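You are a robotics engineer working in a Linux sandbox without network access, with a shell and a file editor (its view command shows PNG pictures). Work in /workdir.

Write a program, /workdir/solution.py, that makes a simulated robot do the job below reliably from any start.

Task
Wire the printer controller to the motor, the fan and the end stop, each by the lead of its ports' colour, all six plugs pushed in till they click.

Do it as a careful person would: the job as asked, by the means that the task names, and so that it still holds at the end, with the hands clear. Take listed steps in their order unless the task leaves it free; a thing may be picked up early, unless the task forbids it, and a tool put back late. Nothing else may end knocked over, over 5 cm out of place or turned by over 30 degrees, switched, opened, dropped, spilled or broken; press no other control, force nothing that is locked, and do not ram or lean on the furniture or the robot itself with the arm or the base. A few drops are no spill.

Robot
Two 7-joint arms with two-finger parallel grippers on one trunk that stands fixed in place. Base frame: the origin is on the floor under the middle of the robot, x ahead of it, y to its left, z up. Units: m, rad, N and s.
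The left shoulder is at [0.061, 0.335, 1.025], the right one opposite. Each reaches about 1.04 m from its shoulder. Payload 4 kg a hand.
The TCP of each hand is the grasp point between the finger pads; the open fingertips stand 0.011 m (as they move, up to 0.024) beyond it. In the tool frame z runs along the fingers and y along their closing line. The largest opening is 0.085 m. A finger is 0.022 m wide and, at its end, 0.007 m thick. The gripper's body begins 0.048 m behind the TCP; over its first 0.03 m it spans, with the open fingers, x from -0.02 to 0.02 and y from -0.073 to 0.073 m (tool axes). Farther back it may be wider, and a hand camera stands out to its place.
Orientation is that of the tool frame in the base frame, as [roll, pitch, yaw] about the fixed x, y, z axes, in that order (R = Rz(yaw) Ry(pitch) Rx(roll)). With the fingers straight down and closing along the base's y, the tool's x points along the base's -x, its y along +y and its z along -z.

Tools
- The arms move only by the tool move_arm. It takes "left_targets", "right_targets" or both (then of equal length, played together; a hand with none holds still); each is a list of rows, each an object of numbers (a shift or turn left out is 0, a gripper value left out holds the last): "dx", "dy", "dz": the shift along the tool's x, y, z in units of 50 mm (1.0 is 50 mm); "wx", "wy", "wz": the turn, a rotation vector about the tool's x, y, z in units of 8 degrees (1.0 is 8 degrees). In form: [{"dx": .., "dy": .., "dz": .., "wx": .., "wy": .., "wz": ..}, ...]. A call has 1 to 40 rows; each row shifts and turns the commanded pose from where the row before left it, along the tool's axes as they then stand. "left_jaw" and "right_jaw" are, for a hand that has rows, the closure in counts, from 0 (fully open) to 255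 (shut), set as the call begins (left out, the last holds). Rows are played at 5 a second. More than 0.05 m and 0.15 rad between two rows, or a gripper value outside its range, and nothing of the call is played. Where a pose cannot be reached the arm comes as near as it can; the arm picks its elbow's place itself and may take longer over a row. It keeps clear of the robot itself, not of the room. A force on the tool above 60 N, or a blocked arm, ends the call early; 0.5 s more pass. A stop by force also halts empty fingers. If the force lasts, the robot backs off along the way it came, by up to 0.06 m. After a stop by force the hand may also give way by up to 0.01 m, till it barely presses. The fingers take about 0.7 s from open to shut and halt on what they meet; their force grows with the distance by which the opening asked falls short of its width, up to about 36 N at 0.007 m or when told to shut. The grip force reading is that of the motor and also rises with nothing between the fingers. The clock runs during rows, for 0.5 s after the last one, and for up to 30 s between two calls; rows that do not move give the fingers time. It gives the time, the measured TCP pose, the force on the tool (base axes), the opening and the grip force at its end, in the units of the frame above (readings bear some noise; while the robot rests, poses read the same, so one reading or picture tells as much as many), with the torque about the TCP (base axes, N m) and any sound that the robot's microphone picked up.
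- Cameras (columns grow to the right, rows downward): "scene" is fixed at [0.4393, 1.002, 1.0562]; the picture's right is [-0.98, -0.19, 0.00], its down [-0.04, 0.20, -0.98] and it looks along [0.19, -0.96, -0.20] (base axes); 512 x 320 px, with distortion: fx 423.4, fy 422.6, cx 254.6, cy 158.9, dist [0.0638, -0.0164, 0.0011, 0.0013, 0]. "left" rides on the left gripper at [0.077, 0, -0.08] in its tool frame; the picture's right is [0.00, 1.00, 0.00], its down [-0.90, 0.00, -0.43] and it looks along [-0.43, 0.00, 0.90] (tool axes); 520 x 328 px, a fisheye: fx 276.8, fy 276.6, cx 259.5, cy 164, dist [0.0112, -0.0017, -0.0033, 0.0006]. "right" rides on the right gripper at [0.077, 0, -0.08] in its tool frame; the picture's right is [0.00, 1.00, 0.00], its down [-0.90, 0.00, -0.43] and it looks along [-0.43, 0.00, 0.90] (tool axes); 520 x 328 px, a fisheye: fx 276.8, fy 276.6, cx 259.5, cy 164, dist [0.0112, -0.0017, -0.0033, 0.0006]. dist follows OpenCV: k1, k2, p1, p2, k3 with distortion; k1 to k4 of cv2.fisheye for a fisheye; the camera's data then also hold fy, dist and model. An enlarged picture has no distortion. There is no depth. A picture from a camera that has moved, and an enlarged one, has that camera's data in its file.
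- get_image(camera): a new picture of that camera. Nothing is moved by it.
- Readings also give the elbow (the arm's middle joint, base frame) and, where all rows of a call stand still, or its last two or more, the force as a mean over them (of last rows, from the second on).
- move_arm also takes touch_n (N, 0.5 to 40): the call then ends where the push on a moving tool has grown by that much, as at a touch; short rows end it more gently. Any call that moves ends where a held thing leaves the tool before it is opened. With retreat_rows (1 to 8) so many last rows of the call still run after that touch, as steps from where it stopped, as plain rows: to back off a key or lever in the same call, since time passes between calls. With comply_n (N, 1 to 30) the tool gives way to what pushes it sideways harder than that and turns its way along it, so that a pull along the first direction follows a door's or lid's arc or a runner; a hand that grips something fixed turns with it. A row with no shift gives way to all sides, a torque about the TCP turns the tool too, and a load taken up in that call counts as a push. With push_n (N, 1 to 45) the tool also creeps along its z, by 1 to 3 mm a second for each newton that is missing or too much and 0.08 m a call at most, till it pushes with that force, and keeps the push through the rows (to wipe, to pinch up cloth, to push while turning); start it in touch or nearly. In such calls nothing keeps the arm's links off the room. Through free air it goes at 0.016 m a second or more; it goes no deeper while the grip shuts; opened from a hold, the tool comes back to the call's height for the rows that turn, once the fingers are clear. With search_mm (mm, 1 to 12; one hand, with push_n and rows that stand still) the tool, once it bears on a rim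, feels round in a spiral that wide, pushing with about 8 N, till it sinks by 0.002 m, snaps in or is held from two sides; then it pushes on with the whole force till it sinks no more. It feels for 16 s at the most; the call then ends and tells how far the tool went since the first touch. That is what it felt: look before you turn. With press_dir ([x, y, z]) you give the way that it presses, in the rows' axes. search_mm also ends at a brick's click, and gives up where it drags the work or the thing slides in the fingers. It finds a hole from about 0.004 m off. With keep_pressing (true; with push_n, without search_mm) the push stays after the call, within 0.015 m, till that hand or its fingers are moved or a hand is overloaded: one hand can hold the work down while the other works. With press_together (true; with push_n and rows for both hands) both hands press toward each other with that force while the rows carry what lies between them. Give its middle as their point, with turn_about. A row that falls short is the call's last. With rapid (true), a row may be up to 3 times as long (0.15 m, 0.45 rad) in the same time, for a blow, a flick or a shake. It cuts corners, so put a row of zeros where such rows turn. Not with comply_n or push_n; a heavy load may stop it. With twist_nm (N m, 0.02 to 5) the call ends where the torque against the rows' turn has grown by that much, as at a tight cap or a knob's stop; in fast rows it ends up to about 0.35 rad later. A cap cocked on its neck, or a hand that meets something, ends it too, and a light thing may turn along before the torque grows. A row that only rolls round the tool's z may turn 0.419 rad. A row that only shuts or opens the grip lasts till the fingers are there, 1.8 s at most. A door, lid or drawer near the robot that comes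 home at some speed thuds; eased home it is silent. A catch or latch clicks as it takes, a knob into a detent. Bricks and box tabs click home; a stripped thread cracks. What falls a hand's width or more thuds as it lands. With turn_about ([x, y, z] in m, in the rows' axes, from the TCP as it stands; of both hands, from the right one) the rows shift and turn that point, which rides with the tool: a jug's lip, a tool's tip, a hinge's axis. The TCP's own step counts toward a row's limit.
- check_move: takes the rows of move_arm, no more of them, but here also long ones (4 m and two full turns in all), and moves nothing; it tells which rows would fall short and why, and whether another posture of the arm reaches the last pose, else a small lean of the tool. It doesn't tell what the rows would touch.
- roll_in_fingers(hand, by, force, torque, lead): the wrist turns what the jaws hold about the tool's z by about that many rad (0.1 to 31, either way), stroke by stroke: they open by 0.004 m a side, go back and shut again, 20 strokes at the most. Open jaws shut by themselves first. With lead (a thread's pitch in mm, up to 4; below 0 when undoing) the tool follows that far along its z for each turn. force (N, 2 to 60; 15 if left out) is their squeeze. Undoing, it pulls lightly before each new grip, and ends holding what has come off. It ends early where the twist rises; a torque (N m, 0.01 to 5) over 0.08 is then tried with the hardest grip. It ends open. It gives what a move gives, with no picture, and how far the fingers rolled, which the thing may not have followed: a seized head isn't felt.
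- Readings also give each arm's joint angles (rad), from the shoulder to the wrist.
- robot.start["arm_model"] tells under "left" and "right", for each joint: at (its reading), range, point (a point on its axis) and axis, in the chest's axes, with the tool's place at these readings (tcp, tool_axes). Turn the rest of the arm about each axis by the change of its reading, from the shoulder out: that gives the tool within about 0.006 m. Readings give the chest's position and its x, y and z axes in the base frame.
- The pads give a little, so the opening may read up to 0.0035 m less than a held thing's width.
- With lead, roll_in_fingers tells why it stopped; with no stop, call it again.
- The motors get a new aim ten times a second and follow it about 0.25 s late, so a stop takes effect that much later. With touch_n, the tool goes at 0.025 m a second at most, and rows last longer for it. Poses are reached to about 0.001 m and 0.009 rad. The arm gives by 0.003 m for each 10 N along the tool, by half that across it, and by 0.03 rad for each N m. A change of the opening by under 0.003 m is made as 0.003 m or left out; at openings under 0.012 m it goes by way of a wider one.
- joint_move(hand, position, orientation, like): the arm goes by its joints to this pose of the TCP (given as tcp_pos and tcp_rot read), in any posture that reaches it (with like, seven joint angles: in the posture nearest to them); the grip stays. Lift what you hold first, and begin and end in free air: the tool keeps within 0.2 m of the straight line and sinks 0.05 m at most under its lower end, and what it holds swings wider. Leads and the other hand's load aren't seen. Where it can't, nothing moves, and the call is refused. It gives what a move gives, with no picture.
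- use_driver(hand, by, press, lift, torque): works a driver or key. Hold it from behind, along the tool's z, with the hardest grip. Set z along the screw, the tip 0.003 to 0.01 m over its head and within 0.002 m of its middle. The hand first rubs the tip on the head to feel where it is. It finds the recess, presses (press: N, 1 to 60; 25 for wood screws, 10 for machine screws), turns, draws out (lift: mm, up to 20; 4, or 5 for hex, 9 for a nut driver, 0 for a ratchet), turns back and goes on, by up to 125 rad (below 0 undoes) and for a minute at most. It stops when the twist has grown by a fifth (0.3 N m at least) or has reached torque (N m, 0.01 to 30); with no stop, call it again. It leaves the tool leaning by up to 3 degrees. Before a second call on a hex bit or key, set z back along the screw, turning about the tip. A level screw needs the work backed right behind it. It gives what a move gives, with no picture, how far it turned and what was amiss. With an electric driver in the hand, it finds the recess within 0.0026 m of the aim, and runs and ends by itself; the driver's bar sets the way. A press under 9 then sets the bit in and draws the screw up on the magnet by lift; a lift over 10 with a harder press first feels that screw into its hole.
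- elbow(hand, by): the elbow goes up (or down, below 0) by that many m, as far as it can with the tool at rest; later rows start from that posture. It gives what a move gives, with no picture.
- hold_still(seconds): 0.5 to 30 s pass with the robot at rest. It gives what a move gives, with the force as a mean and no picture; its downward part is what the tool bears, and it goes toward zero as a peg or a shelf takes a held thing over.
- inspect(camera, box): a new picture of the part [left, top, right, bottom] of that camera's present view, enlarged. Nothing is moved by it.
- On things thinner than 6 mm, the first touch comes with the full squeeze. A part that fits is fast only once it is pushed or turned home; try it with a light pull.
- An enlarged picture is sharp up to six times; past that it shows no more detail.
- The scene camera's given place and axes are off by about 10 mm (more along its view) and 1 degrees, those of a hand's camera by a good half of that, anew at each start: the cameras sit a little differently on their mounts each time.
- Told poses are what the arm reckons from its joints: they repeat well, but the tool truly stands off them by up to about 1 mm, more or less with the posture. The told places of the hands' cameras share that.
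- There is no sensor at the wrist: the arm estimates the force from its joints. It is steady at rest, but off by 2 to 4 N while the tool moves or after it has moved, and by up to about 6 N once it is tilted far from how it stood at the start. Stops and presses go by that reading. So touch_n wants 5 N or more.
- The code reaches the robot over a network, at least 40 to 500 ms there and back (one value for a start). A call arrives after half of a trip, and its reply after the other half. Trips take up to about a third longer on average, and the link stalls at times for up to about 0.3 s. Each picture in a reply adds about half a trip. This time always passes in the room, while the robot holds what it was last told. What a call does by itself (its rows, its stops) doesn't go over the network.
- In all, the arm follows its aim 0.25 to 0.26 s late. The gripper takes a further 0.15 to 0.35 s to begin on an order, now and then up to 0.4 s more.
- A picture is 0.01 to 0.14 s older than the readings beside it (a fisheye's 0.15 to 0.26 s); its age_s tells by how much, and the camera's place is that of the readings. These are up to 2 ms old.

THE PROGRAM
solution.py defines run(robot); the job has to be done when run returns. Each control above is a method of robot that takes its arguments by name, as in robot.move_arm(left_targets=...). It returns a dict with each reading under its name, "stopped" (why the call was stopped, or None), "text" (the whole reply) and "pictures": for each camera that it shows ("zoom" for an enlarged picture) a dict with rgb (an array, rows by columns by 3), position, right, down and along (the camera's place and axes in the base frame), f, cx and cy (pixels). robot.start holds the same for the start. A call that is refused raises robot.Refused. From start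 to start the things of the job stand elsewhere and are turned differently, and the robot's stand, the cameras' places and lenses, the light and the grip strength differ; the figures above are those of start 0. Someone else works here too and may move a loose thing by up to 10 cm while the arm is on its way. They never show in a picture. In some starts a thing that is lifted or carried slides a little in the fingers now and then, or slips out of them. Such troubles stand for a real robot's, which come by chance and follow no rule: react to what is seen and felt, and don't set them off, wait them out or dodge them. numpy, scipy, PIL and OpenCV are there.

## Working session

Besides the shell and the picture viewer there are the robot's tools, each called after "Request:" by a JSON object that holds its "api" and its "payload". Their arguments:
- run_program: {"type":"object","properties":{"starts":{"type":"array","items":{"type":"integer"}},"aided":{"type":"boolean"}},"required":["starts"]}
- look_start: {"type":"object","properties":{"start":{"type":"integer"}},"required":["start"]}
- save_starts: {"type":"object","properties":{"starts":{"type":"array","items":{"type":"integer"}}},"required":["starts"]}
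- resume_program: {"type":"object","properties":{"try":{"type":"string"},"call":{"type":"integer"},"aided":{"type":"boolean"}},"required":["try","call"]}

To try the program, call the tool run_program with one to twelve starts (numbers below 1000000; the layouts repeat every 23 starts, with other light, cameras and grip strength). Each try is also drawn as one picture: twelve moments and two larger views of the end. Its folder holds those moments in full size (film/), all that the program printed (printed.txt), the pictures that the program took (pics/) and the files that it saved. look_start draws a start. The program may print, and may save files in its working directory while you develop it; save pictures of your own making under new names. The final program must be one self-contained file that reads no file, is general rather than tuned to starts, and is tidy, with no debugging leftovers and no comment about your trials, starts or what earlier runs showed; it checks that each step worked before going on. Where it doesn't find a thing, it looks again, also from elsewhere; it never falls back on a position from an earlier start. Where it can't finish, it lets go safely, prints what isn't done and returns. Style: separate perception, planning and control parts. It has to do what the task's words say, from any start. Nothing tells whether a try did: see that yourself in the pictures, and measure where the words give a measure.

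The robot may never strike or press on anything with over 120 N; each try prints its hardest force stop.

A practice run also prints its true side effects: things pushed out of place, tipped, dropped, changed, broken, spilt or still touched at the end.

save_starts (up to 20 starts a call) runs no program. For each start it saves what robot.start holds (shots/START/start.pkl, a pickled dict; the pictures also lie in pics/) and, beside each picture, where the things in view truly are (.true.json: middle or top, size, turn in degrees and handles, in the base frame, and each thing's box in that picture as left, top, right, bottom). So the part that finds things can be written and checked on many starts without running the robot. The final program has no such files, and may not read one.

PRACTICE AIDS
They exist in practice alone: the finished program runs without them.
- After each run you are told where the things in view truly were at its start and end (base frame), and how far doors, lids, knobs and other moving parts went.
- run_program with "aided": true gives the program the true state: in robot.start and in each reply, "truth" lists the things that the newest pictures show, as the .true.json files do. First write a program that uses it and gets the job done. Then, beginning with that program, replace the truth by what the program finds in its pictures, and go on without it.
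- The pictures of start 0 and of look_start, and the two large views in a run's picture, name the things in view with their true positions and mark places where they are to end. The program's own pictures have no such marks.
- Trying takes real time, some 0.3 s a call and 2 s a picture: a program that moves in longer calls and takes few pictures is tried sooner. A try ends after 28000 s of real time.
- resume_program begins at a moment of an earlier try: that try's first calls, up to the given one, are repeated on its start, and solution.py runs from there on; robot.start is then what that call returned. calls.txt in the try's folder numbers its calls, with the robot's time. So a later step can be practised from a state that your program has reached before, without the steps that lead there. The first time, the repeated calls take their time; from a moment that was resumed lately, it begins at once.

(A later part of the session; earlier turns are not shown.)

```bash
cd /workdir && sh tools/build.sh && wc -l src/*.py && cat src/a_head.py src/b_perception.py
```

```text
  188 src/a_head.py
  523 src/b_perception.py
  402 src/c_planning.py
  504 src/d_control.py
 1617 total
"""Wires a printer controller to its motor, its fan and its end stop.

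The left hand does the work. Its camera finds the row of boxes, calibrates
itself on the coloured port patches and locates each plug, first on the bench
and again between the fingers. Each plug is pushed in until it is heard to
click. A port that is too far off for an upright hand gets its plug by way of
the controller's port of the same colour, which holds the plug while the hand
takes it again at a slant.

Frames: a plug's origin is the middle of its body's front face, with x along
the nose and z up. A port's frame is that of a plug seated in it.
"""
import itertools
import re
from dataclasses import dataclass
from functools import cached_property, lru_cache

import cv2
import numpy as np
from scipy.ndimage import gaussian_filter1d, map_coordinates
from scipy.optimize import least_squares
from scipy.spatial.transform import Rotation

MM = 0.001
DEG = np.pi / 180
UP = np.array([0.0, 0.0, 1.0])

# The leads.
COLOURS = ("blue", "red", "yellow")
PLUG_WIDTH = {"blue": 18.2 * MM, "red": 13 * MM, "yellow": 15.6 * MM}
PLUG_LENGTH, PLUG_HEIGHT, PLUG_ROUNDING = 22 * MM, 11 * MM, 0.65 * MM
RIM_GLOSS = 0.15 * MM  # the colour ends this far inside a body's outline
NOSE_LENGTH, NOSE_INSET = 6.35 * MM, 3 * MM
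BOOT_RADIUS, CABLE_WIDTH = 3.3 * MM, 4 * MM
SLACK_SPAN = 0.28  # over this distance a lead still has its slack

# The boxes. A block is (from, to) along the x, y and z of a box's middle port.
DEVICE = {"blue": "motor", "red": "fan", "yellow": "end stop"}
PATCH_SIZE = (32.1 * MM, 22.1 * MM)
PORT_PITCH, PORT_HEIGHT = 50 * MM, 33.9 * MM
BLOCKS = {
    "controller": [((0, -78, -35), (70, 78, 28))],
    "motor": [((0, -27, -35), (52, 27, 27)), ((3, -22, 27), (49, 22, 68)), ((17, -9, 68), (35, 9, 90))],
    "fan": [((0, -27, -35), (46, 27, 27)), ((12, -27, 27), (32, 27, 80))],
    "end stop": [((0, -25, -35), (46, 25, 29)), ((8, -17, 29), (36, 17, 48))],
}
TYPICAL_BENCH = 0.74  # only to aim the first look; the height is then measured
BACK_ROOM = 0.2  # a wall may stand behind the boxes: the arm goes no farther than this behind their fronts

# The left arm.
SHOULDER = np.array([0.06, 0.33, 1.025])
WRIST_BEHIND_TCP, TIPS_BEYOND_TCP = 0.3095, 24 * MM
UPPER_ARM, FOREARM = 0.421, 0.314
SWIVEL = 68 * DEG  # of the elbow, from straight up toward the robot's middle
MOST_BEND = 1.92  # of the wrist
LEAST_REACH, EASY_REACH, FULL_REACH = 0.33, 0.715, 0.728  # from the shoulder to the wrist
FULL_OPENING, FINGER_WIDTH, FINGER_THICKNESS = 85.2 * MM, 22 * MM, 7.5 * MM


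# ---------------------------------------------------------------- geometry

class Pose:
    """A position p with axes R."""

    def __init__(self, p=(0, 0, 0), R=None):
        self.p = np.array(p, float)
        self.R = np.eye(3) if R is None else np.array(R, float)

    @classmethod
    def from_vector(cls, vector):
        return cls(vector[:3], turn(vector[3:6]))

    def vector(self):
        return np.r_[self.p, Rotation.from_matrix(self.R).as_rotvec()]

    def __matmul__(self, other):
        return Pose(self(other.p), self.R @ other.R)

    def __call__(self, points):
        return np.asarray(points) @ self.R.T + self.p

    def inverse(self):
        return Pose(-self.p @ self.R, self.R.T)

    def moved(self, shift):
        return Pose(self.p + shift, self.R)

    @property
    def heading(self):
        return np.arctan2(self.R[1, 0], self.R[0, 0])


def turn(rotation_vector):
    return Rotation.from_rotvec(rotation_vector).as_matrix()


def level(point, heading):
    return Pose(point, turn(heading * UP))


def unit(vectors):
    return vectors / np.maximum(np.linalg.norm(vectors, axis=-1, keepdims=True), 1e-12)


def wrapped(angle, middle=0.0):
    return (angle - middle + np.pi) % (2 * np.pi) - np.pi + middle


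def grid(*axes):
    """All combinations of the values along each axis, one to a row."""
    return np.stack(np.meshgrid(*axes, indexing="ij"), -1).reshape(-1, len(axes)).astype(float)


def corners(low, high):
    return grid(*zip(low, high))


def body_box(colour):
    half = PLUG_WIDTH[colour] / 2
    return np.array([-PLUG_LENGTH, -half, -PLUG_HEIGHT / 2]), np.array([0, half, PLUG_HEIGHT / 2])


def nose_box(colour):
    high = np.array([NOSE_LENGTH, PLUG_WIDTH[colour] / 2 - NOSE_INSET, PLUG_HEIGHT / 2 - NOSE_INSET])
    return high * [0, -1, -1], high


def tail_box(length):
    return (np.array([-PLUG_LENGTH - length, -BOOT_RADIUS, -BOOT_RADIUS]),
            np.array([-PLUG_LENGTH, BOOT_RADIUS, BOOT_RADIUS]))


@dataclass(eq=False)
class Port:
    box: str
    colour: str
    pose: Pose
    filled: bool = False

    def __str__(self):
        return f"the {self.box}'s {self.colour} port"


@dataclass(eq=False)
class Plug:
    colour: str
    pose: Pose
    score: float = 0.0
    views: tuple = ()  # the pictures in which it was found

    @property
    def middle(self):
        return self.pose([-PLUG_LENGTH / 2, 0, 0])


class Row:
    """The four boxes with their six ports, from the pose of each box's middle port."""

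    def __init__(self, boxes):
        self.boxes = boxes
        self.ports = [Port("controller", colour, boxes["controller"] @ Pose([0, (1 - k) * PORT_PITCH, 0]))
                      for k, colour in enumerate(COLOURS)]
        self.ports += [Port(DEVICE[colour], colour, boxes[DEVICE[colour]]) for colour in COLOURS]
        self.bench = np.mean([pose.p[2] for pose in boxes.values()]) - PORT_HEIGHT
        self.heading = boxes["controller"].heading
        ends = [port.pose.p for port in self.ports[3:] if port.colour != "red"]
        self.frame = level([*np.mean(ends, 0)[:2], self.bench], self.heading)

    def ports_of(self, colour):
        """The controller's port and the device's port of a colour."""
        return [port for port in self.ports if port.colour == colour]

    def blocks(self, without=None):
        """The boxes and the seated plugs, each as a pose with a low and a high corner."""
        blocks = [(pose, np.array(low) * MM, np.array(high) * MM)
                  for box, pose in self.boxes.items() for low, high in BLOCKS[box]]
        return blocks + [(port.pose, *box) for port in self.ports if port.filled and port is not without
                         for box in (body_box(port.colour), tail_box(25 * MM))]

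    def clearance(self, points, without=None):
        """The least distance from any of the points to a block."""
        gaps = []
        for pose, low, high in self.blocks(without):
            local = pose.inverse()(points)
            gaps.append(np.linalg.norm(local - np.clip(local, low, high), axis=-1).min())
        return min(gaps)


# -------------------------------------------------------------- perception

class View:
    """A picture with its camera. mount corrects the camera's told place."""

    def __init__(self, picture, mount=Pose()):
        axes = np.array([picture["right"], picture["down"], picture["along"]]).T
        self.told = Pose(picture["position"], Rotation.from_matrix(axes).as_matrix())
        self.pose = self.told @ mount
        self.rgb = picture["rgb"].astype(np.float32)
        self.focal = np.array([picture["f"], picture.get("fy", picture["f"])])
        self.centre = np.array([picture["cx"], picture["cy"]])
        self.fisheye = np.array(picture["dist"]) if picture.get("model") == "fisheye" else None
        self.size = np.array(self.rgb.shape[1::-1])

    def _lens(self, angle):
        return angle * (1 + angle ** 2 * np.polyval(self.fisheye[::-1], angle ** 2))

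    def project(self, points, pose=None):
        local = (pose or self.pose).inverse()(points)
        across, depth = local[..., :2], local[..., 2:]
        if self.fisheye is None:
            flat = across / np.maximum(depth, 1e-3)
        else:
            angle = np.arctan2(np.linalg.norm(across, axis=-1, keepdims=True), depth)
            flat = unit(across) * self._lens(np.minimum(angle, 1.3))
        return flat * self.focal + self.centre

    def on_plane(self, pixels, height):
        """Where the rays through the pixels meet a level plane."""
        flat = (np.asarray(pixels, float) - self.centre) / self.focal
        if self.fisheye is not None:
            angles = np.linspace(0, 1.3, 200)
            radius = np.linalg.norm(flat, axis=-1, keepdims=True)
            flat = unit(flat) * np.tan(np.interp(radius, self._lens(angles), angles))
        rays = np.concatenate([flat, np.ones_like(flat[..., :1])], -1) @ self.pose.R.T
        return self.pose.p + rays * (height - self.pose.p[2]) / np.minimum(rays[..., 2:], -1e-3)

    def scale(self, point):
        """Pixels to the metre at a point."""
        return self.focal[0] / np.linalg.norm(point - self.pose.p)

    def shows(self, points):
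        pixels = self.project(points)
        return np.all((pixels >= 0) & (pixels <= self.size - 1), -1)

    def at(self, layer, points):
        return sample(layer, self.project(points))

    def silhouette(self, points, grow=0.0):
        """The mask of the points' convex hull, grown by so many metres."""
        mask = np.zeros(self.rgb.shape[:2], np.uint8)
        hull = cv2.convexHull(np.clip(self.project(points), -3000, 3000).round().astype(np.int32))
        cv2.fillConvexPoly(mask, hull, 1)
        rim = int(round(2 * grow * self.scale(np.mean(points, 0))))
        if rim:
            cv2.polylines(mask, [hull], True, 1, min(rim, 200))
        return mask > 0

    @cached_property
    def smooth(self):
        return cv2.GaussianBlur(self.rgb, (0, 0), 0.7)

    @cached_property
    def brightness(self):
        return self.smooth.mean(-1)

    @cached_property
    def tint(self):
        """For each colour, its surplus over the others. It mixes linearly across an edge."""
        r, g, b = np.moveaxis(self.smooth, -1, 0)
        return {"blue": b - r, "red": r - g, "yellow": g - b}

    @cached_property
    def strength(self):
        """For each colour, how surely a pixel has it, from 0 to 1, whatever the shade."""
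        r, g, b = np.moveaxis(self.smooth + 4, -1, 0)

        def ramp(value, low, high):
            return np.clip((value - low) / (high - low), 0, 1)

        lit = ramp(self.smooth.max(-1), 25, 45)
        return {
            "blue": lit * ramp(1 - r / b, 0.15, 0.45) * ramp(1 - g / b, 0.05, 0.2) * ramp(g / r, 0.9, 1.05),
            "red": lit * ramp(1 - np.maximum(g, b) / r, 0.25, 0.55) * ramp(1 - (g - b) / r, 0.72, 0.82),
            "yellow": lit * ramp(1 - b / g, 0.35, 0.6) * ramp(g / r, 0.55, 0.68) * ramp(r / g, 0.95, 1.05),
            "teal": lit * ramp(1 - r / g, 0.2, 0.45) * ramp(g / b, 0.8, 0.92) * ramp(b / g, 0.7, 0.82),
        }

    @cached_property
    def leads(self):
        return np.max([self.strength[colour] for colour in COLOURS], 0)


def sample(layer, pixels):
    return map_coordinates(np.asarray(layer, np.float32), [pixels[..., 1], pixels[..., 0]], order=1, mode="nearest")


def outlines(mask):
    return cv2.findContours(mask.astype(np.uint8), cv2.RETR_EXTERNAL, cv2.CHAIN_APPROX_NONE)[0]


def find_edges(layer, pixels, normals, reach, gate=None):
    """Where the layer falls off along each outward normal, and by how much a pixel.

    With a gate, only edges count that have the gate high inside and low outside.
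    """
    steps = np.arange(-reach - 4, reach + 4.25, 0.5)
    line = pixels[:, None] + steps[:, None] * normals[:, None]
    fall = np.maximum(-2 * gaussian_filter1d(sample(layer, line), 1.5, axis=1, order=1), 0)
    merit = fall * (abs(steps) <= reach) / (1 + (steps / reach) ** 2)
    if gate is not None:
        step = 3 * normals[:, None]
        merit *= np.maximum(sample(gate, line - step) - sample(gate, line + step), 0)
    best = merit.argmax(1)
    each = np.arange(len(best))
    peak = np.maximum(fall - 0.4 * fall[each, best, None], 0) * (abs(steps - steps[best, None]) <= 2.5)
    offset = peak @ steps / np.maximum(peak.sum(1), 1e-9)
    return pixels + offset[:, None] * normals, merit[each, best]


# The row of boxes.

def find_controller(view):
    """A rough pose of the controller's middle port, from its teal lid and the side where the leads lie."""
    top = TYPICAL_BENCH + PORT_HEIGHT + BLOCKS["controller"][0][1][2] * MM
    mask = cv2.morphologyEx((view.strength["teal"] > 0.5).astype(np.uint8), cv2.MORPH_CLOSE, np.ones((5, 5)))
    leads = view.on_plane(np.argwhere(view.leads > 0.6)[:, ::-1], TYPICAL_BENCH)
    for outline in sorted(outlines(mask), key=cv2.contourArea, reverse=True)[:3]:
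        lid = cv2.convexHull(view.on_plane(outline[:, 0], top)[:, :2].astype(np.float32))
        middle, sides, angle = cv2.minAreaRect(lid)
        long, short = max(sides), min(sides)
        if not (0.115 < long < 0.19 and 0.045 < short < 0.09 and cv2.contourArea(lid) > 0.7 * long * short):
            continue
        pose = level([*middle, TYPICAL_BENCH + PORT_HEIGHT], angle * DEG + (sides[0] > sides[1]) * np.pi / 2)
        local = pose.inverse()(leads)
        sides_of_leads = local[(abs(local[:, 1]) < 0.3) & (abs(abs(local[:, 0]) - 0.17) < 0.12), 0]
        if len(sides_of_leads) > 50:
            facing = pose.heading + np.pi * (np.mean(sides_of_leads > 0) > 0.5)
            return level(pose.p, facing) @ Pose([-short / 2, 0, 0])
    return None


def slotted_blobs(view, colour):
    """The middles of the colour's blobs that have a dark slot in them."""
    middles = []
    for outline in outlines(view.strength[colour] > 0.5):
        hull = cv2.convexHull(outline)
        moments = cv2.moments(hull)
        if moments["m00"] < 40 or cv2.contourArea(outline) < 0.6 * moments["m00"]:
            continue
        middle = np.array([moments["m10"], moments["m01"]]) / moments["m00"]
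        ring = middle + 0.75 * (hull[:, 0] - middle)
        value = view.smooth.max(-1)
        if sample(value, middle[None])[0] < 0.8 * np.median(sample(value, ring)):
            middles.append(middle)
    return middles


def find_row(view, guess):
    """The row from a picture of its front. guess is the rough pose of the controller's middle port."""
    blobs = {colour: slotted_blobs(view, colour) for colour in COLOURS}
    ports = np.outer([1, 0, -1], [0, PORT_PITCH, 0])
    fits = []
    for triple in itertools.product(*blobs.values()):
        seen = view.on_plane(np.array(triple), guess.p[2])
        if np.linalg.norm(seen - guess(ports), axis=1).max() < 0.09:
            fit = least_squares(lambda x: (view.project(level(x[:3], x[3])(ports)) - triple).ravel(),
                                [*seen[1], guess.heading])
            if fit.cost < 3 and abs(fit.x[2] - guess.p[2]) < 0.08:
                fits.append(fit)
    if not fits:
        return None
    x = min(fits, key=lambda fit: fit.cost).x
    boxes = {"controller": level(x[:3], x[3])}
    for colour in COLOURS:
        points = view.on_plane(np.array(blobs[colour]), x[2])
        local = boxes["controller"].inverse()(points)
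< truncated lines 373-428 >
...w.project(patch_corners(fitted.ports[row.ports.index(port)].pose), view.told @ mount) - pixels)
            / view.scale(port.pose.p) for view, port, pixels in sightings])

    start = np.r_[np.zeros(6), np.ravel([[*pose.p, pose.heading] for pose in row.boxes.values()])]
    leeway = np.r_[[6 * MM] * 3, [0.7 * DEG] * 3, [0.05] * (4 * len(names))]

    def residuals(x):
        return np.r_[misfits(x).ravel() / (0.1 * MM), (x - start) / leeway]

    x = least_squares(residuals, start, x_scale=leeway).x
    x = least_squares(residuals, x, x_scale=leeway, loss="cauchy").x
    return *unpack(x), np.sqrt((misfits(x) ** 2).mean((1, 2)))


# The plugs.

def hidden_by_row(view, row):
    """The mask of the boxes and of the plugs that are seated in them."""
    return np.any([view.silhouette(pose(corners(low, high))) for pose, low, high in row.blocks()], 0)


def match_plug(view, colour, middle, hidden):
    """The level pose near middle (a body's centre) that looks most like a plug, with a score of up to 1."""
    half = PLUG_WIDTH[colour] / 2
    parts = [
        grid(np.array([-19, -15, -11, -7, -3]) * MM, [2.5 * MM - half, 0, half - 2.5 * MM], [0]),
        grid(np.array([-25, -28, -31, -34, -38]) * MM, [0], [0]),
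        np.vstack([grid(np.array([-18, -11, -4]) * MM, [-half - 4.5 * MM, half + 4.5 * MM], [0]),
                   grid([-28 * MM], [-7 * MM, 7 * MM], [0]), grid([6 * MM, 9 * MM], [-3 * MM, 3 * MM], [0])]),
        grid([4.5 * MM, 5.5 * MM], [-1.5 * MM, 1.5 * MM], [2.5 * MM]),
        grid([5 * MM], [-half - 2 * MM, half + 2 * MM], [0]),
    ]
    shifts = middle + grid(*[np.arange(-4.5, 5, 1.5) * MM] * 2, [0])
    turns = turn(np.outer(np.arange(0, 360, 5) * DEG, UP))

    def read(layer, part):
        offsets = np.einsum("hij,pj->hpi", turns, part + [PLUG_LENGTH / 2, 0, 0])
        return view.at(layer, shifts[:, None, None] + offsets).mean(-1)

    own = view.strength[colour] * ~hidden
    covered = np.maximum(own, 0.6 * view.leads * ~hidden)
    body, tail, outside = read(covered, parts[0]), read(covered, parts[1]), read(own, parts[2])
    nose = np.clip(read(view.brightness, parts[3]) / (read(view.brightness, parts[4]) + 1) - 1, 0, 0.3) / 0.3
    score = 0.45 * body + 0.3 * tail + 0.25 * nose * (1 - read(view.leads, parts[3])) - 0.45 * outside
    i, k = np.unravel_index(score.argmax(), score.shape)
    return Plug(colour, Pose(shifts[i], turns[k]) @ Pose([PLUG_LENGTH / 2, 0, 0]), score[i, k], (view,))


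def bench_points(row, height):
    """A millimetre grid over the bench in front of the row."""
    xs, ys = np.arange(-400, 120) * MM, np.arange(-500, 500) * MM
    return row.frame(grid(xs, ys, [height])).reshape(len(xs), len(ys), 3)


def from_above(view, layers, points):
    pixels = view.project(points).astype(np.float32)
    return [cv2.remap(layer, pixels, None, cv2.INTER_LINEAR) for layer in layers]


def find_plugs(view, row, colour):
    """A lead's loose plugs on the bench: its thick places that have a nose and a tail."""
    hidden = hidden_by_row(view, row)
    points = bench_points(row, PLUG_HEIGHT / 2)
    own, every = from_above(view, [view.strength[colour] * ~hidden, view.leads * ~hidden], points)
    solid = cv2.morphologyEx((every > 0.5).astype(np.uint8), cv2.MORPH_CLOSE, np.ones((3, 3)))
    _, labels, extents, _ = cv2.connectedComponentsWithStats(solid)
    on_a_lead = np.hypot(extents[:, cv2.CC_STAT_WIDTH], extents[:, cv2.CC_STAT_HEIGHT])[labels] > 48
    share = cv2.GaussianBlur(own, (0, 0), 5) * on_a_lead * (cv2.distanceTransform(solid, cv2.DIST_L2, 5) >= 4.5)
    plugs = []
    for _ in range(6):
        i, k = np.unravel_index(share.argmax(), share.shape)
        if share[i, k] < 0.4:
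            break
        cv2.circle(share, (int(k), int(i)), 13, 0, -1)
        plugs.append(match_plug(view, colour, points[i, k], hidden))
    return [plug for plug in plugs if plug.score > 0.55 and not is_a_boot(plug, view, row)]


def is_a_boot(plug, view, row):
    """Whether what was taken for a loose plug is the boot of a seated one."""
    return any(sample(view.silhouette(port.pose(corners(*tail_box(15 * MM))), 3 * MM), view.project([plug.middle]))
               for port in row.ports_of(plug.colour) if port.filled)


def find_cable(view, row, colour):
    """Level poses along the straight stretches of a lead's cable, each with x along the cable."""
    points = bench_points(row, CABLE_WIDTH / 2)
    own, = from_above(view, [view.strength[colour] * ~hidden_by_row(view, row)], points)
    cells = points[own > 0.5]
    poses = []
    for cell in cells[::7]:
        near = cells[np.linalg.norm(cells - cell, axis=1) < 11 * MM]
        middle = near.mean(0)
        if len(near) < 30 or any(np.linalg.norm(middle - pose.p) < 10 * MM for pose in poses):
            continue
        _, spread, axes = np.linalg.svd(near - middle, full_matrices=False)
        along, across = spread[:2] / np.sqrt(len(near))
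        if along > 5.5 * MM and across < 2 * MM:
            poses.append(level(middle, np.arctan2(axes[0, 1], axes[0, 0])))
    return poses


def other_leads(view, row, plug):
    """Where the picture shows any lead but the plug and the first stretch of its cable."""
    own = view.silhouette(plug.pose(corners(*body_box(plug.colour))), 2 * MM)
    own |= view.silhouette(plug.pose(corners([-70 * MM, -9 * MM, -4 * MM], [-PLUG_LENGTH, 9 * MM, 2 * MM])))
    layers = [view.strength[colour] * ~(own & (colour == plug.colour)) for colour in COLOURS]
    return np.max(layers, 0) * ~hidden_by_row(view, row)


class Surroundings:
    """The space that leads take up around a plug, carved out of the views."""

    def __init__(self, views, row, plug):
        self.views = views
        self.others = [other_leads(view, row, plug) for view in views]
        self.top = plug.pose(corners(*body_box(plug.colour)))[:, 2].max()

    def covered(self, points):
        """How surely any view shows another lead at each point."""
        return np.max([view.at(others, points) * view.shows(points) for view, others in zip(self.views, self.others)], 0)

    def occupied(self, points):
        """Whether each point has a lead's colour in all views that show it. Low ones may be hidden by the plug."""
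        shown = np.array([view.shows(points) for view in self.views])
        coloured = np.array([np.where(points[:, 2] > self.top, view.at(others, points), view.at(view.leads, points))
                             for view, others in zip(self.views, self.others)]) > 0.5
        return (coloured | ~shown).all(0) & shown.any(0)


def distinct(plugs):
    """The best of each group of sightings of one plug, best first."""
    kept = []
    for plug in sorted(plugs, key=lambda plug: -plug.score):
        if all(np.linalg.norm(plug.middle - other.middle) > 14 * MM for other in kept):
            kept.append(plug)
    return kept


def box_outline(view, pose, low, high, rounding):
    """Points on the outline of a rounded box as the view sees it, their outward normals and their edges' numbers."""
    eye = pose.inverse()(view.pose.p)
    low, high = low + rounding, high - rounding
    points, normals, edges = [], [], []
    for axis in range(3):
        across = [k for k in range(3) if k != axis]
        for number, sides in enumerate(itertools.product((-1, 1), repeat=2)):
            outward = np.zeros(3)
            outward[across] = sides
            corner = np.where(outward > 0, high, low)
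            facing = ((eye - corner) * outward)[across] > 0
            if facing[0] == facing[1]:
                continue
            count = max(int((high - low)[axis] / (0.5 * MM)), 3)
            line = np.tile(corner, (count, 1))
            line[:, axis] = np.linspace(low[axis] + 0.4 * MM, high[axis] - 0.4 * MM, count)
            normal = unit(np.cross(np.eye(3)[axis], corner - eye))
            normal *= np.sign(normal @ outward)
            points.append(line + rounding * normal)
            normals.append(np.tile(normal, (count, 1)))
            edges.append(np.full(count, 4 * axis + number))
    return np.vstack(points), np.vstack(normals), np.concatenate(edges)


def plug_edges(view, colour, pose, reach, usable=None):
    """Pairs the outline of a plug at pose with edges in the picture, up to reach metres off.

    usable tells of points in space whether an edge may be sought there.
    Returns the model's points, the pixels found, their normals, and which of them were clear edges.
    """
    body, nose = body_box(colour) + np.array([[RIM_GLOSS], [-RIM_GLOSS]]), nose_box(colour)
    tail = view.silhouette(pose(corners(*tail_box(25 * MM))), 1 * MM)
    body_mask = view.silhouette(pose(corners(*body)), 0.3 * MM)
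    found = []
    for box, rounding, excluded, layer, gate in (
            (body, PLUG_ROUNDING, tail, view.tint[colour], view.strength[colour]),
            (nose, 0.0, body_mask, view.brightness * (1 - 0.7 * view.leads), None)):
        points, normals, edges = box_outline(view, pose, *box, rounding)
        pixels = view.project(pose(points))
        on_rib = (edges < 4) & (abs(points[:, 0] + 15 * MM) < 4.2 * MM)
        use = (sample(excluded, pixels) < 0.5) & ~on_rib & view.shows(pose(points))
        if usable:
            use &= usable(pose(points))
        points, pixels = points[use], pixels[use]
        normals = unit(view.project(pose(points + 0.1 * MM * normals[use])) - pixels)
        edge, merit = find_edges(layer, pixels, normals, max(reach * view.scale(pose.p), 2.0), gate)
        found.append((points, edge, normals, merit > 3))
    return [np.concatenate(part) for part in zip(*found)]


def fit_plug(views, colour, guess, leeway, reach=3 * MM, usable=None):
    """The plug whose outline fits the pictures; its score is the share of the outline that was matched.

    leeway tells how far it may be from guess: along and about its own x, y and z.
    The pictures after the first may each be shifted a little.
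    """
    leeway = np.r_[np.array(leeway) * np.repeat([MM, DEG], 3), [0.4 * MM] * (2 * len(views) - 2)]
    x = np.zeros(len(leeway))
    for reach in (reach, reach / 2, 1 * MM, 0.6 * MM, 0.5 * MM):
        edges = [plug_edges(view, colour, guess @ Pose.from_vector(x), reach, usable) for view in views]
        clear = np.concatenate([found[3] for found in edges])
        if clear.sum() < 12:
            return Plug(colour, guess, 0.0, views)

        def misfit(x):
            pose, shifts = guess @ Pose.from_vector(x), np.r_[0, 0, x[6:]].reshape(-1, 2)
            return np.concatenate([(((view.project(pose(points)) - edge) / view.scale(guess.p) + shift) * normals).sum(1)
                                   for view, shift, (points, edge, normals, _) in zip(views, shifts, edges)])[clear]

        def residuals(x):
            soft = misfit(x) / (0.3 * reach)
            return np.r_[np.sign(soft) * np.sqrt(np.log1p(soft ** 2) * 25 * len(views) / len(soft)), x / leeway]

        x = least_squares(residuals, x, x_scale=leeway, max_nfev=15).x
    return Plug(colour, guess @ Pose.from_vector(x), np.sum(abs(misfit(x)) < 0.25 * MM) / len(clear), views)


def raised_guess(views, plug):
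    """The height and pitch, along the first view's line of sight, at which all views agree best with a plug."""
    sight = views[0].pose.p - plug.middle
    inside = grid(np.array([-20, -14, -8, -2]) * MM, [-3 * MM, 3 * MM], [-3 * MM, 3 * MM])
    inside = np.vstack([inside, grid(np.arange(-36, -22, 2) * MM, [0], [0])])
    poses = [Pose(plug.middle + rise * sight / sight[2], plug.pose.R @ turn([0, pitch, 0])) @ Pose([along, 0, 0])
             for rise, pitch, along in grid(np.arange(0, 45, 2.5) * MM, np.arange(-20, 61, 10) * DEG,
                                            PLUG_LENGTH / 2 + np.array([-3, 0, 3]) * MM)]
    points = np.array([pose(inside) for pose in poses])
    agreement = sum(view.at(cv2.GaussianBlur(view.strength[plug.colour], (0, 0), 1.5 * MM * view.scale(plug.middle)),
                            points).mean(1) for view in views)
    return poses[agreement.argmax()]


def locate_loose(views, row, guess):
    """The loose plug near guess, or None. The first view is from above; the others tell if it is raised or tilted."""
    rough = find_plugs(views[0], row, guess.colour)
    if not rough:
        return None
    rough = min(rough, key=lambda plug: np.linalg.norm(plug.middle - guess.middle))
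    flat = fit_plug(views[:1], rough.colour, rough.pose, (3, 3, 0.02, 0.02, 0.02, 8))
    if flat.score < 0.9:
        raised = raised_guess(views, rough)
        starts = [flat.pose] + [raised @ Pose(R=turn([roll, 0, 0])) for roll in np.arange(-60, 91, 30) * DEG]
        free = max((fit_plug(views, rough.colour, start, (4, 3, 3, 20, 15, 10)) for start in starts),
                   key=lambda plug: plug.score)
        if np.abs((flat.pose.inverse() @ free.pose).vector()[2:5] / [1.2 * MM, 4 * DEG, 4 * DEG]).max() > 1:
            return Plug(free.colour, right_way_up(free.pose), free.score, views) if free.score > 0.4 else None
    return Plug(flat.colour, flat.pose, flat.score, views) if flat.score > 0.4 else None


def right_way_up(pose):
    """A plug is the same either way up; this is the pose with its z upward."""
    return pose if pose.R[2, 2] > 0 else Pose(pose.p, pose.R * [1, -1, -1])


def locate_in_hand(view, hand, opening, colour, held, leeway):
    """The plug between the pads, in the hand's frame, by those of its edges that stand free of them."""
    def free_of_pads(points):
        across = hand.inverse()(points)[:, 1]
        return abs(across - (across.min() + across.max()) / 2) < opening / 2 - 1 * MM

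    def fit(guess):
        return fit_plug([view], colour, hand @ guess, leeway, 4 * MM, free_of_pads)

    plug = fit(held)
    if plug.score < 0.8 and leeway[4] > 1:
        slides = grid(np.array([-6, 0, 6]) * MM, [0], [0], [0], np.array([-15, 0, 15]) * DEG, [0])
        plug = max((fit(held @ Pose.from_vector(slide)) for slide in slides), key=lambda plug: plug.score)
    return Plug(colour, hand.inverse() @ plug.pose, plug.score)


def locate_released(view, plug):
    """A plug that has been released between the fingers, where its cable may have pushed it along, or None."""
    fits = [fit_plug([view], plug.colour, plug.pose @ Pose([along, 0, 0]), (4, 2, 0.5, 0.3, 2, 6), 4 * MM)
            for along in np.arange(-18, 19, 6) * MM]
    best = max(fits, key=lambda fit: fit.score)
    return best if best.score > 0.4 else None


def locate_in_port(view, port):
    """The plug that is in the port, wholly or in part, or None."""
    fits = [fit_plug([view], port.colour, port.pose @ Pose([-out, 0, 0]), (3, 1, 0.3, 1, 2, 5), 2.5 * MM,
                     usable=lambda points: port.pose.inverse()(points)[:, 0] < -7 * MM)
            for out in (0, 4 * MM)]
    plug = max(fits, key=lambda plug: plug.score)
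    return plug if plug.score > 0.5 else None


def is_home(plug, port):
    return plug is not None and port.pose.inverse()(plug.pose.p)[0] > -2 * MM
```

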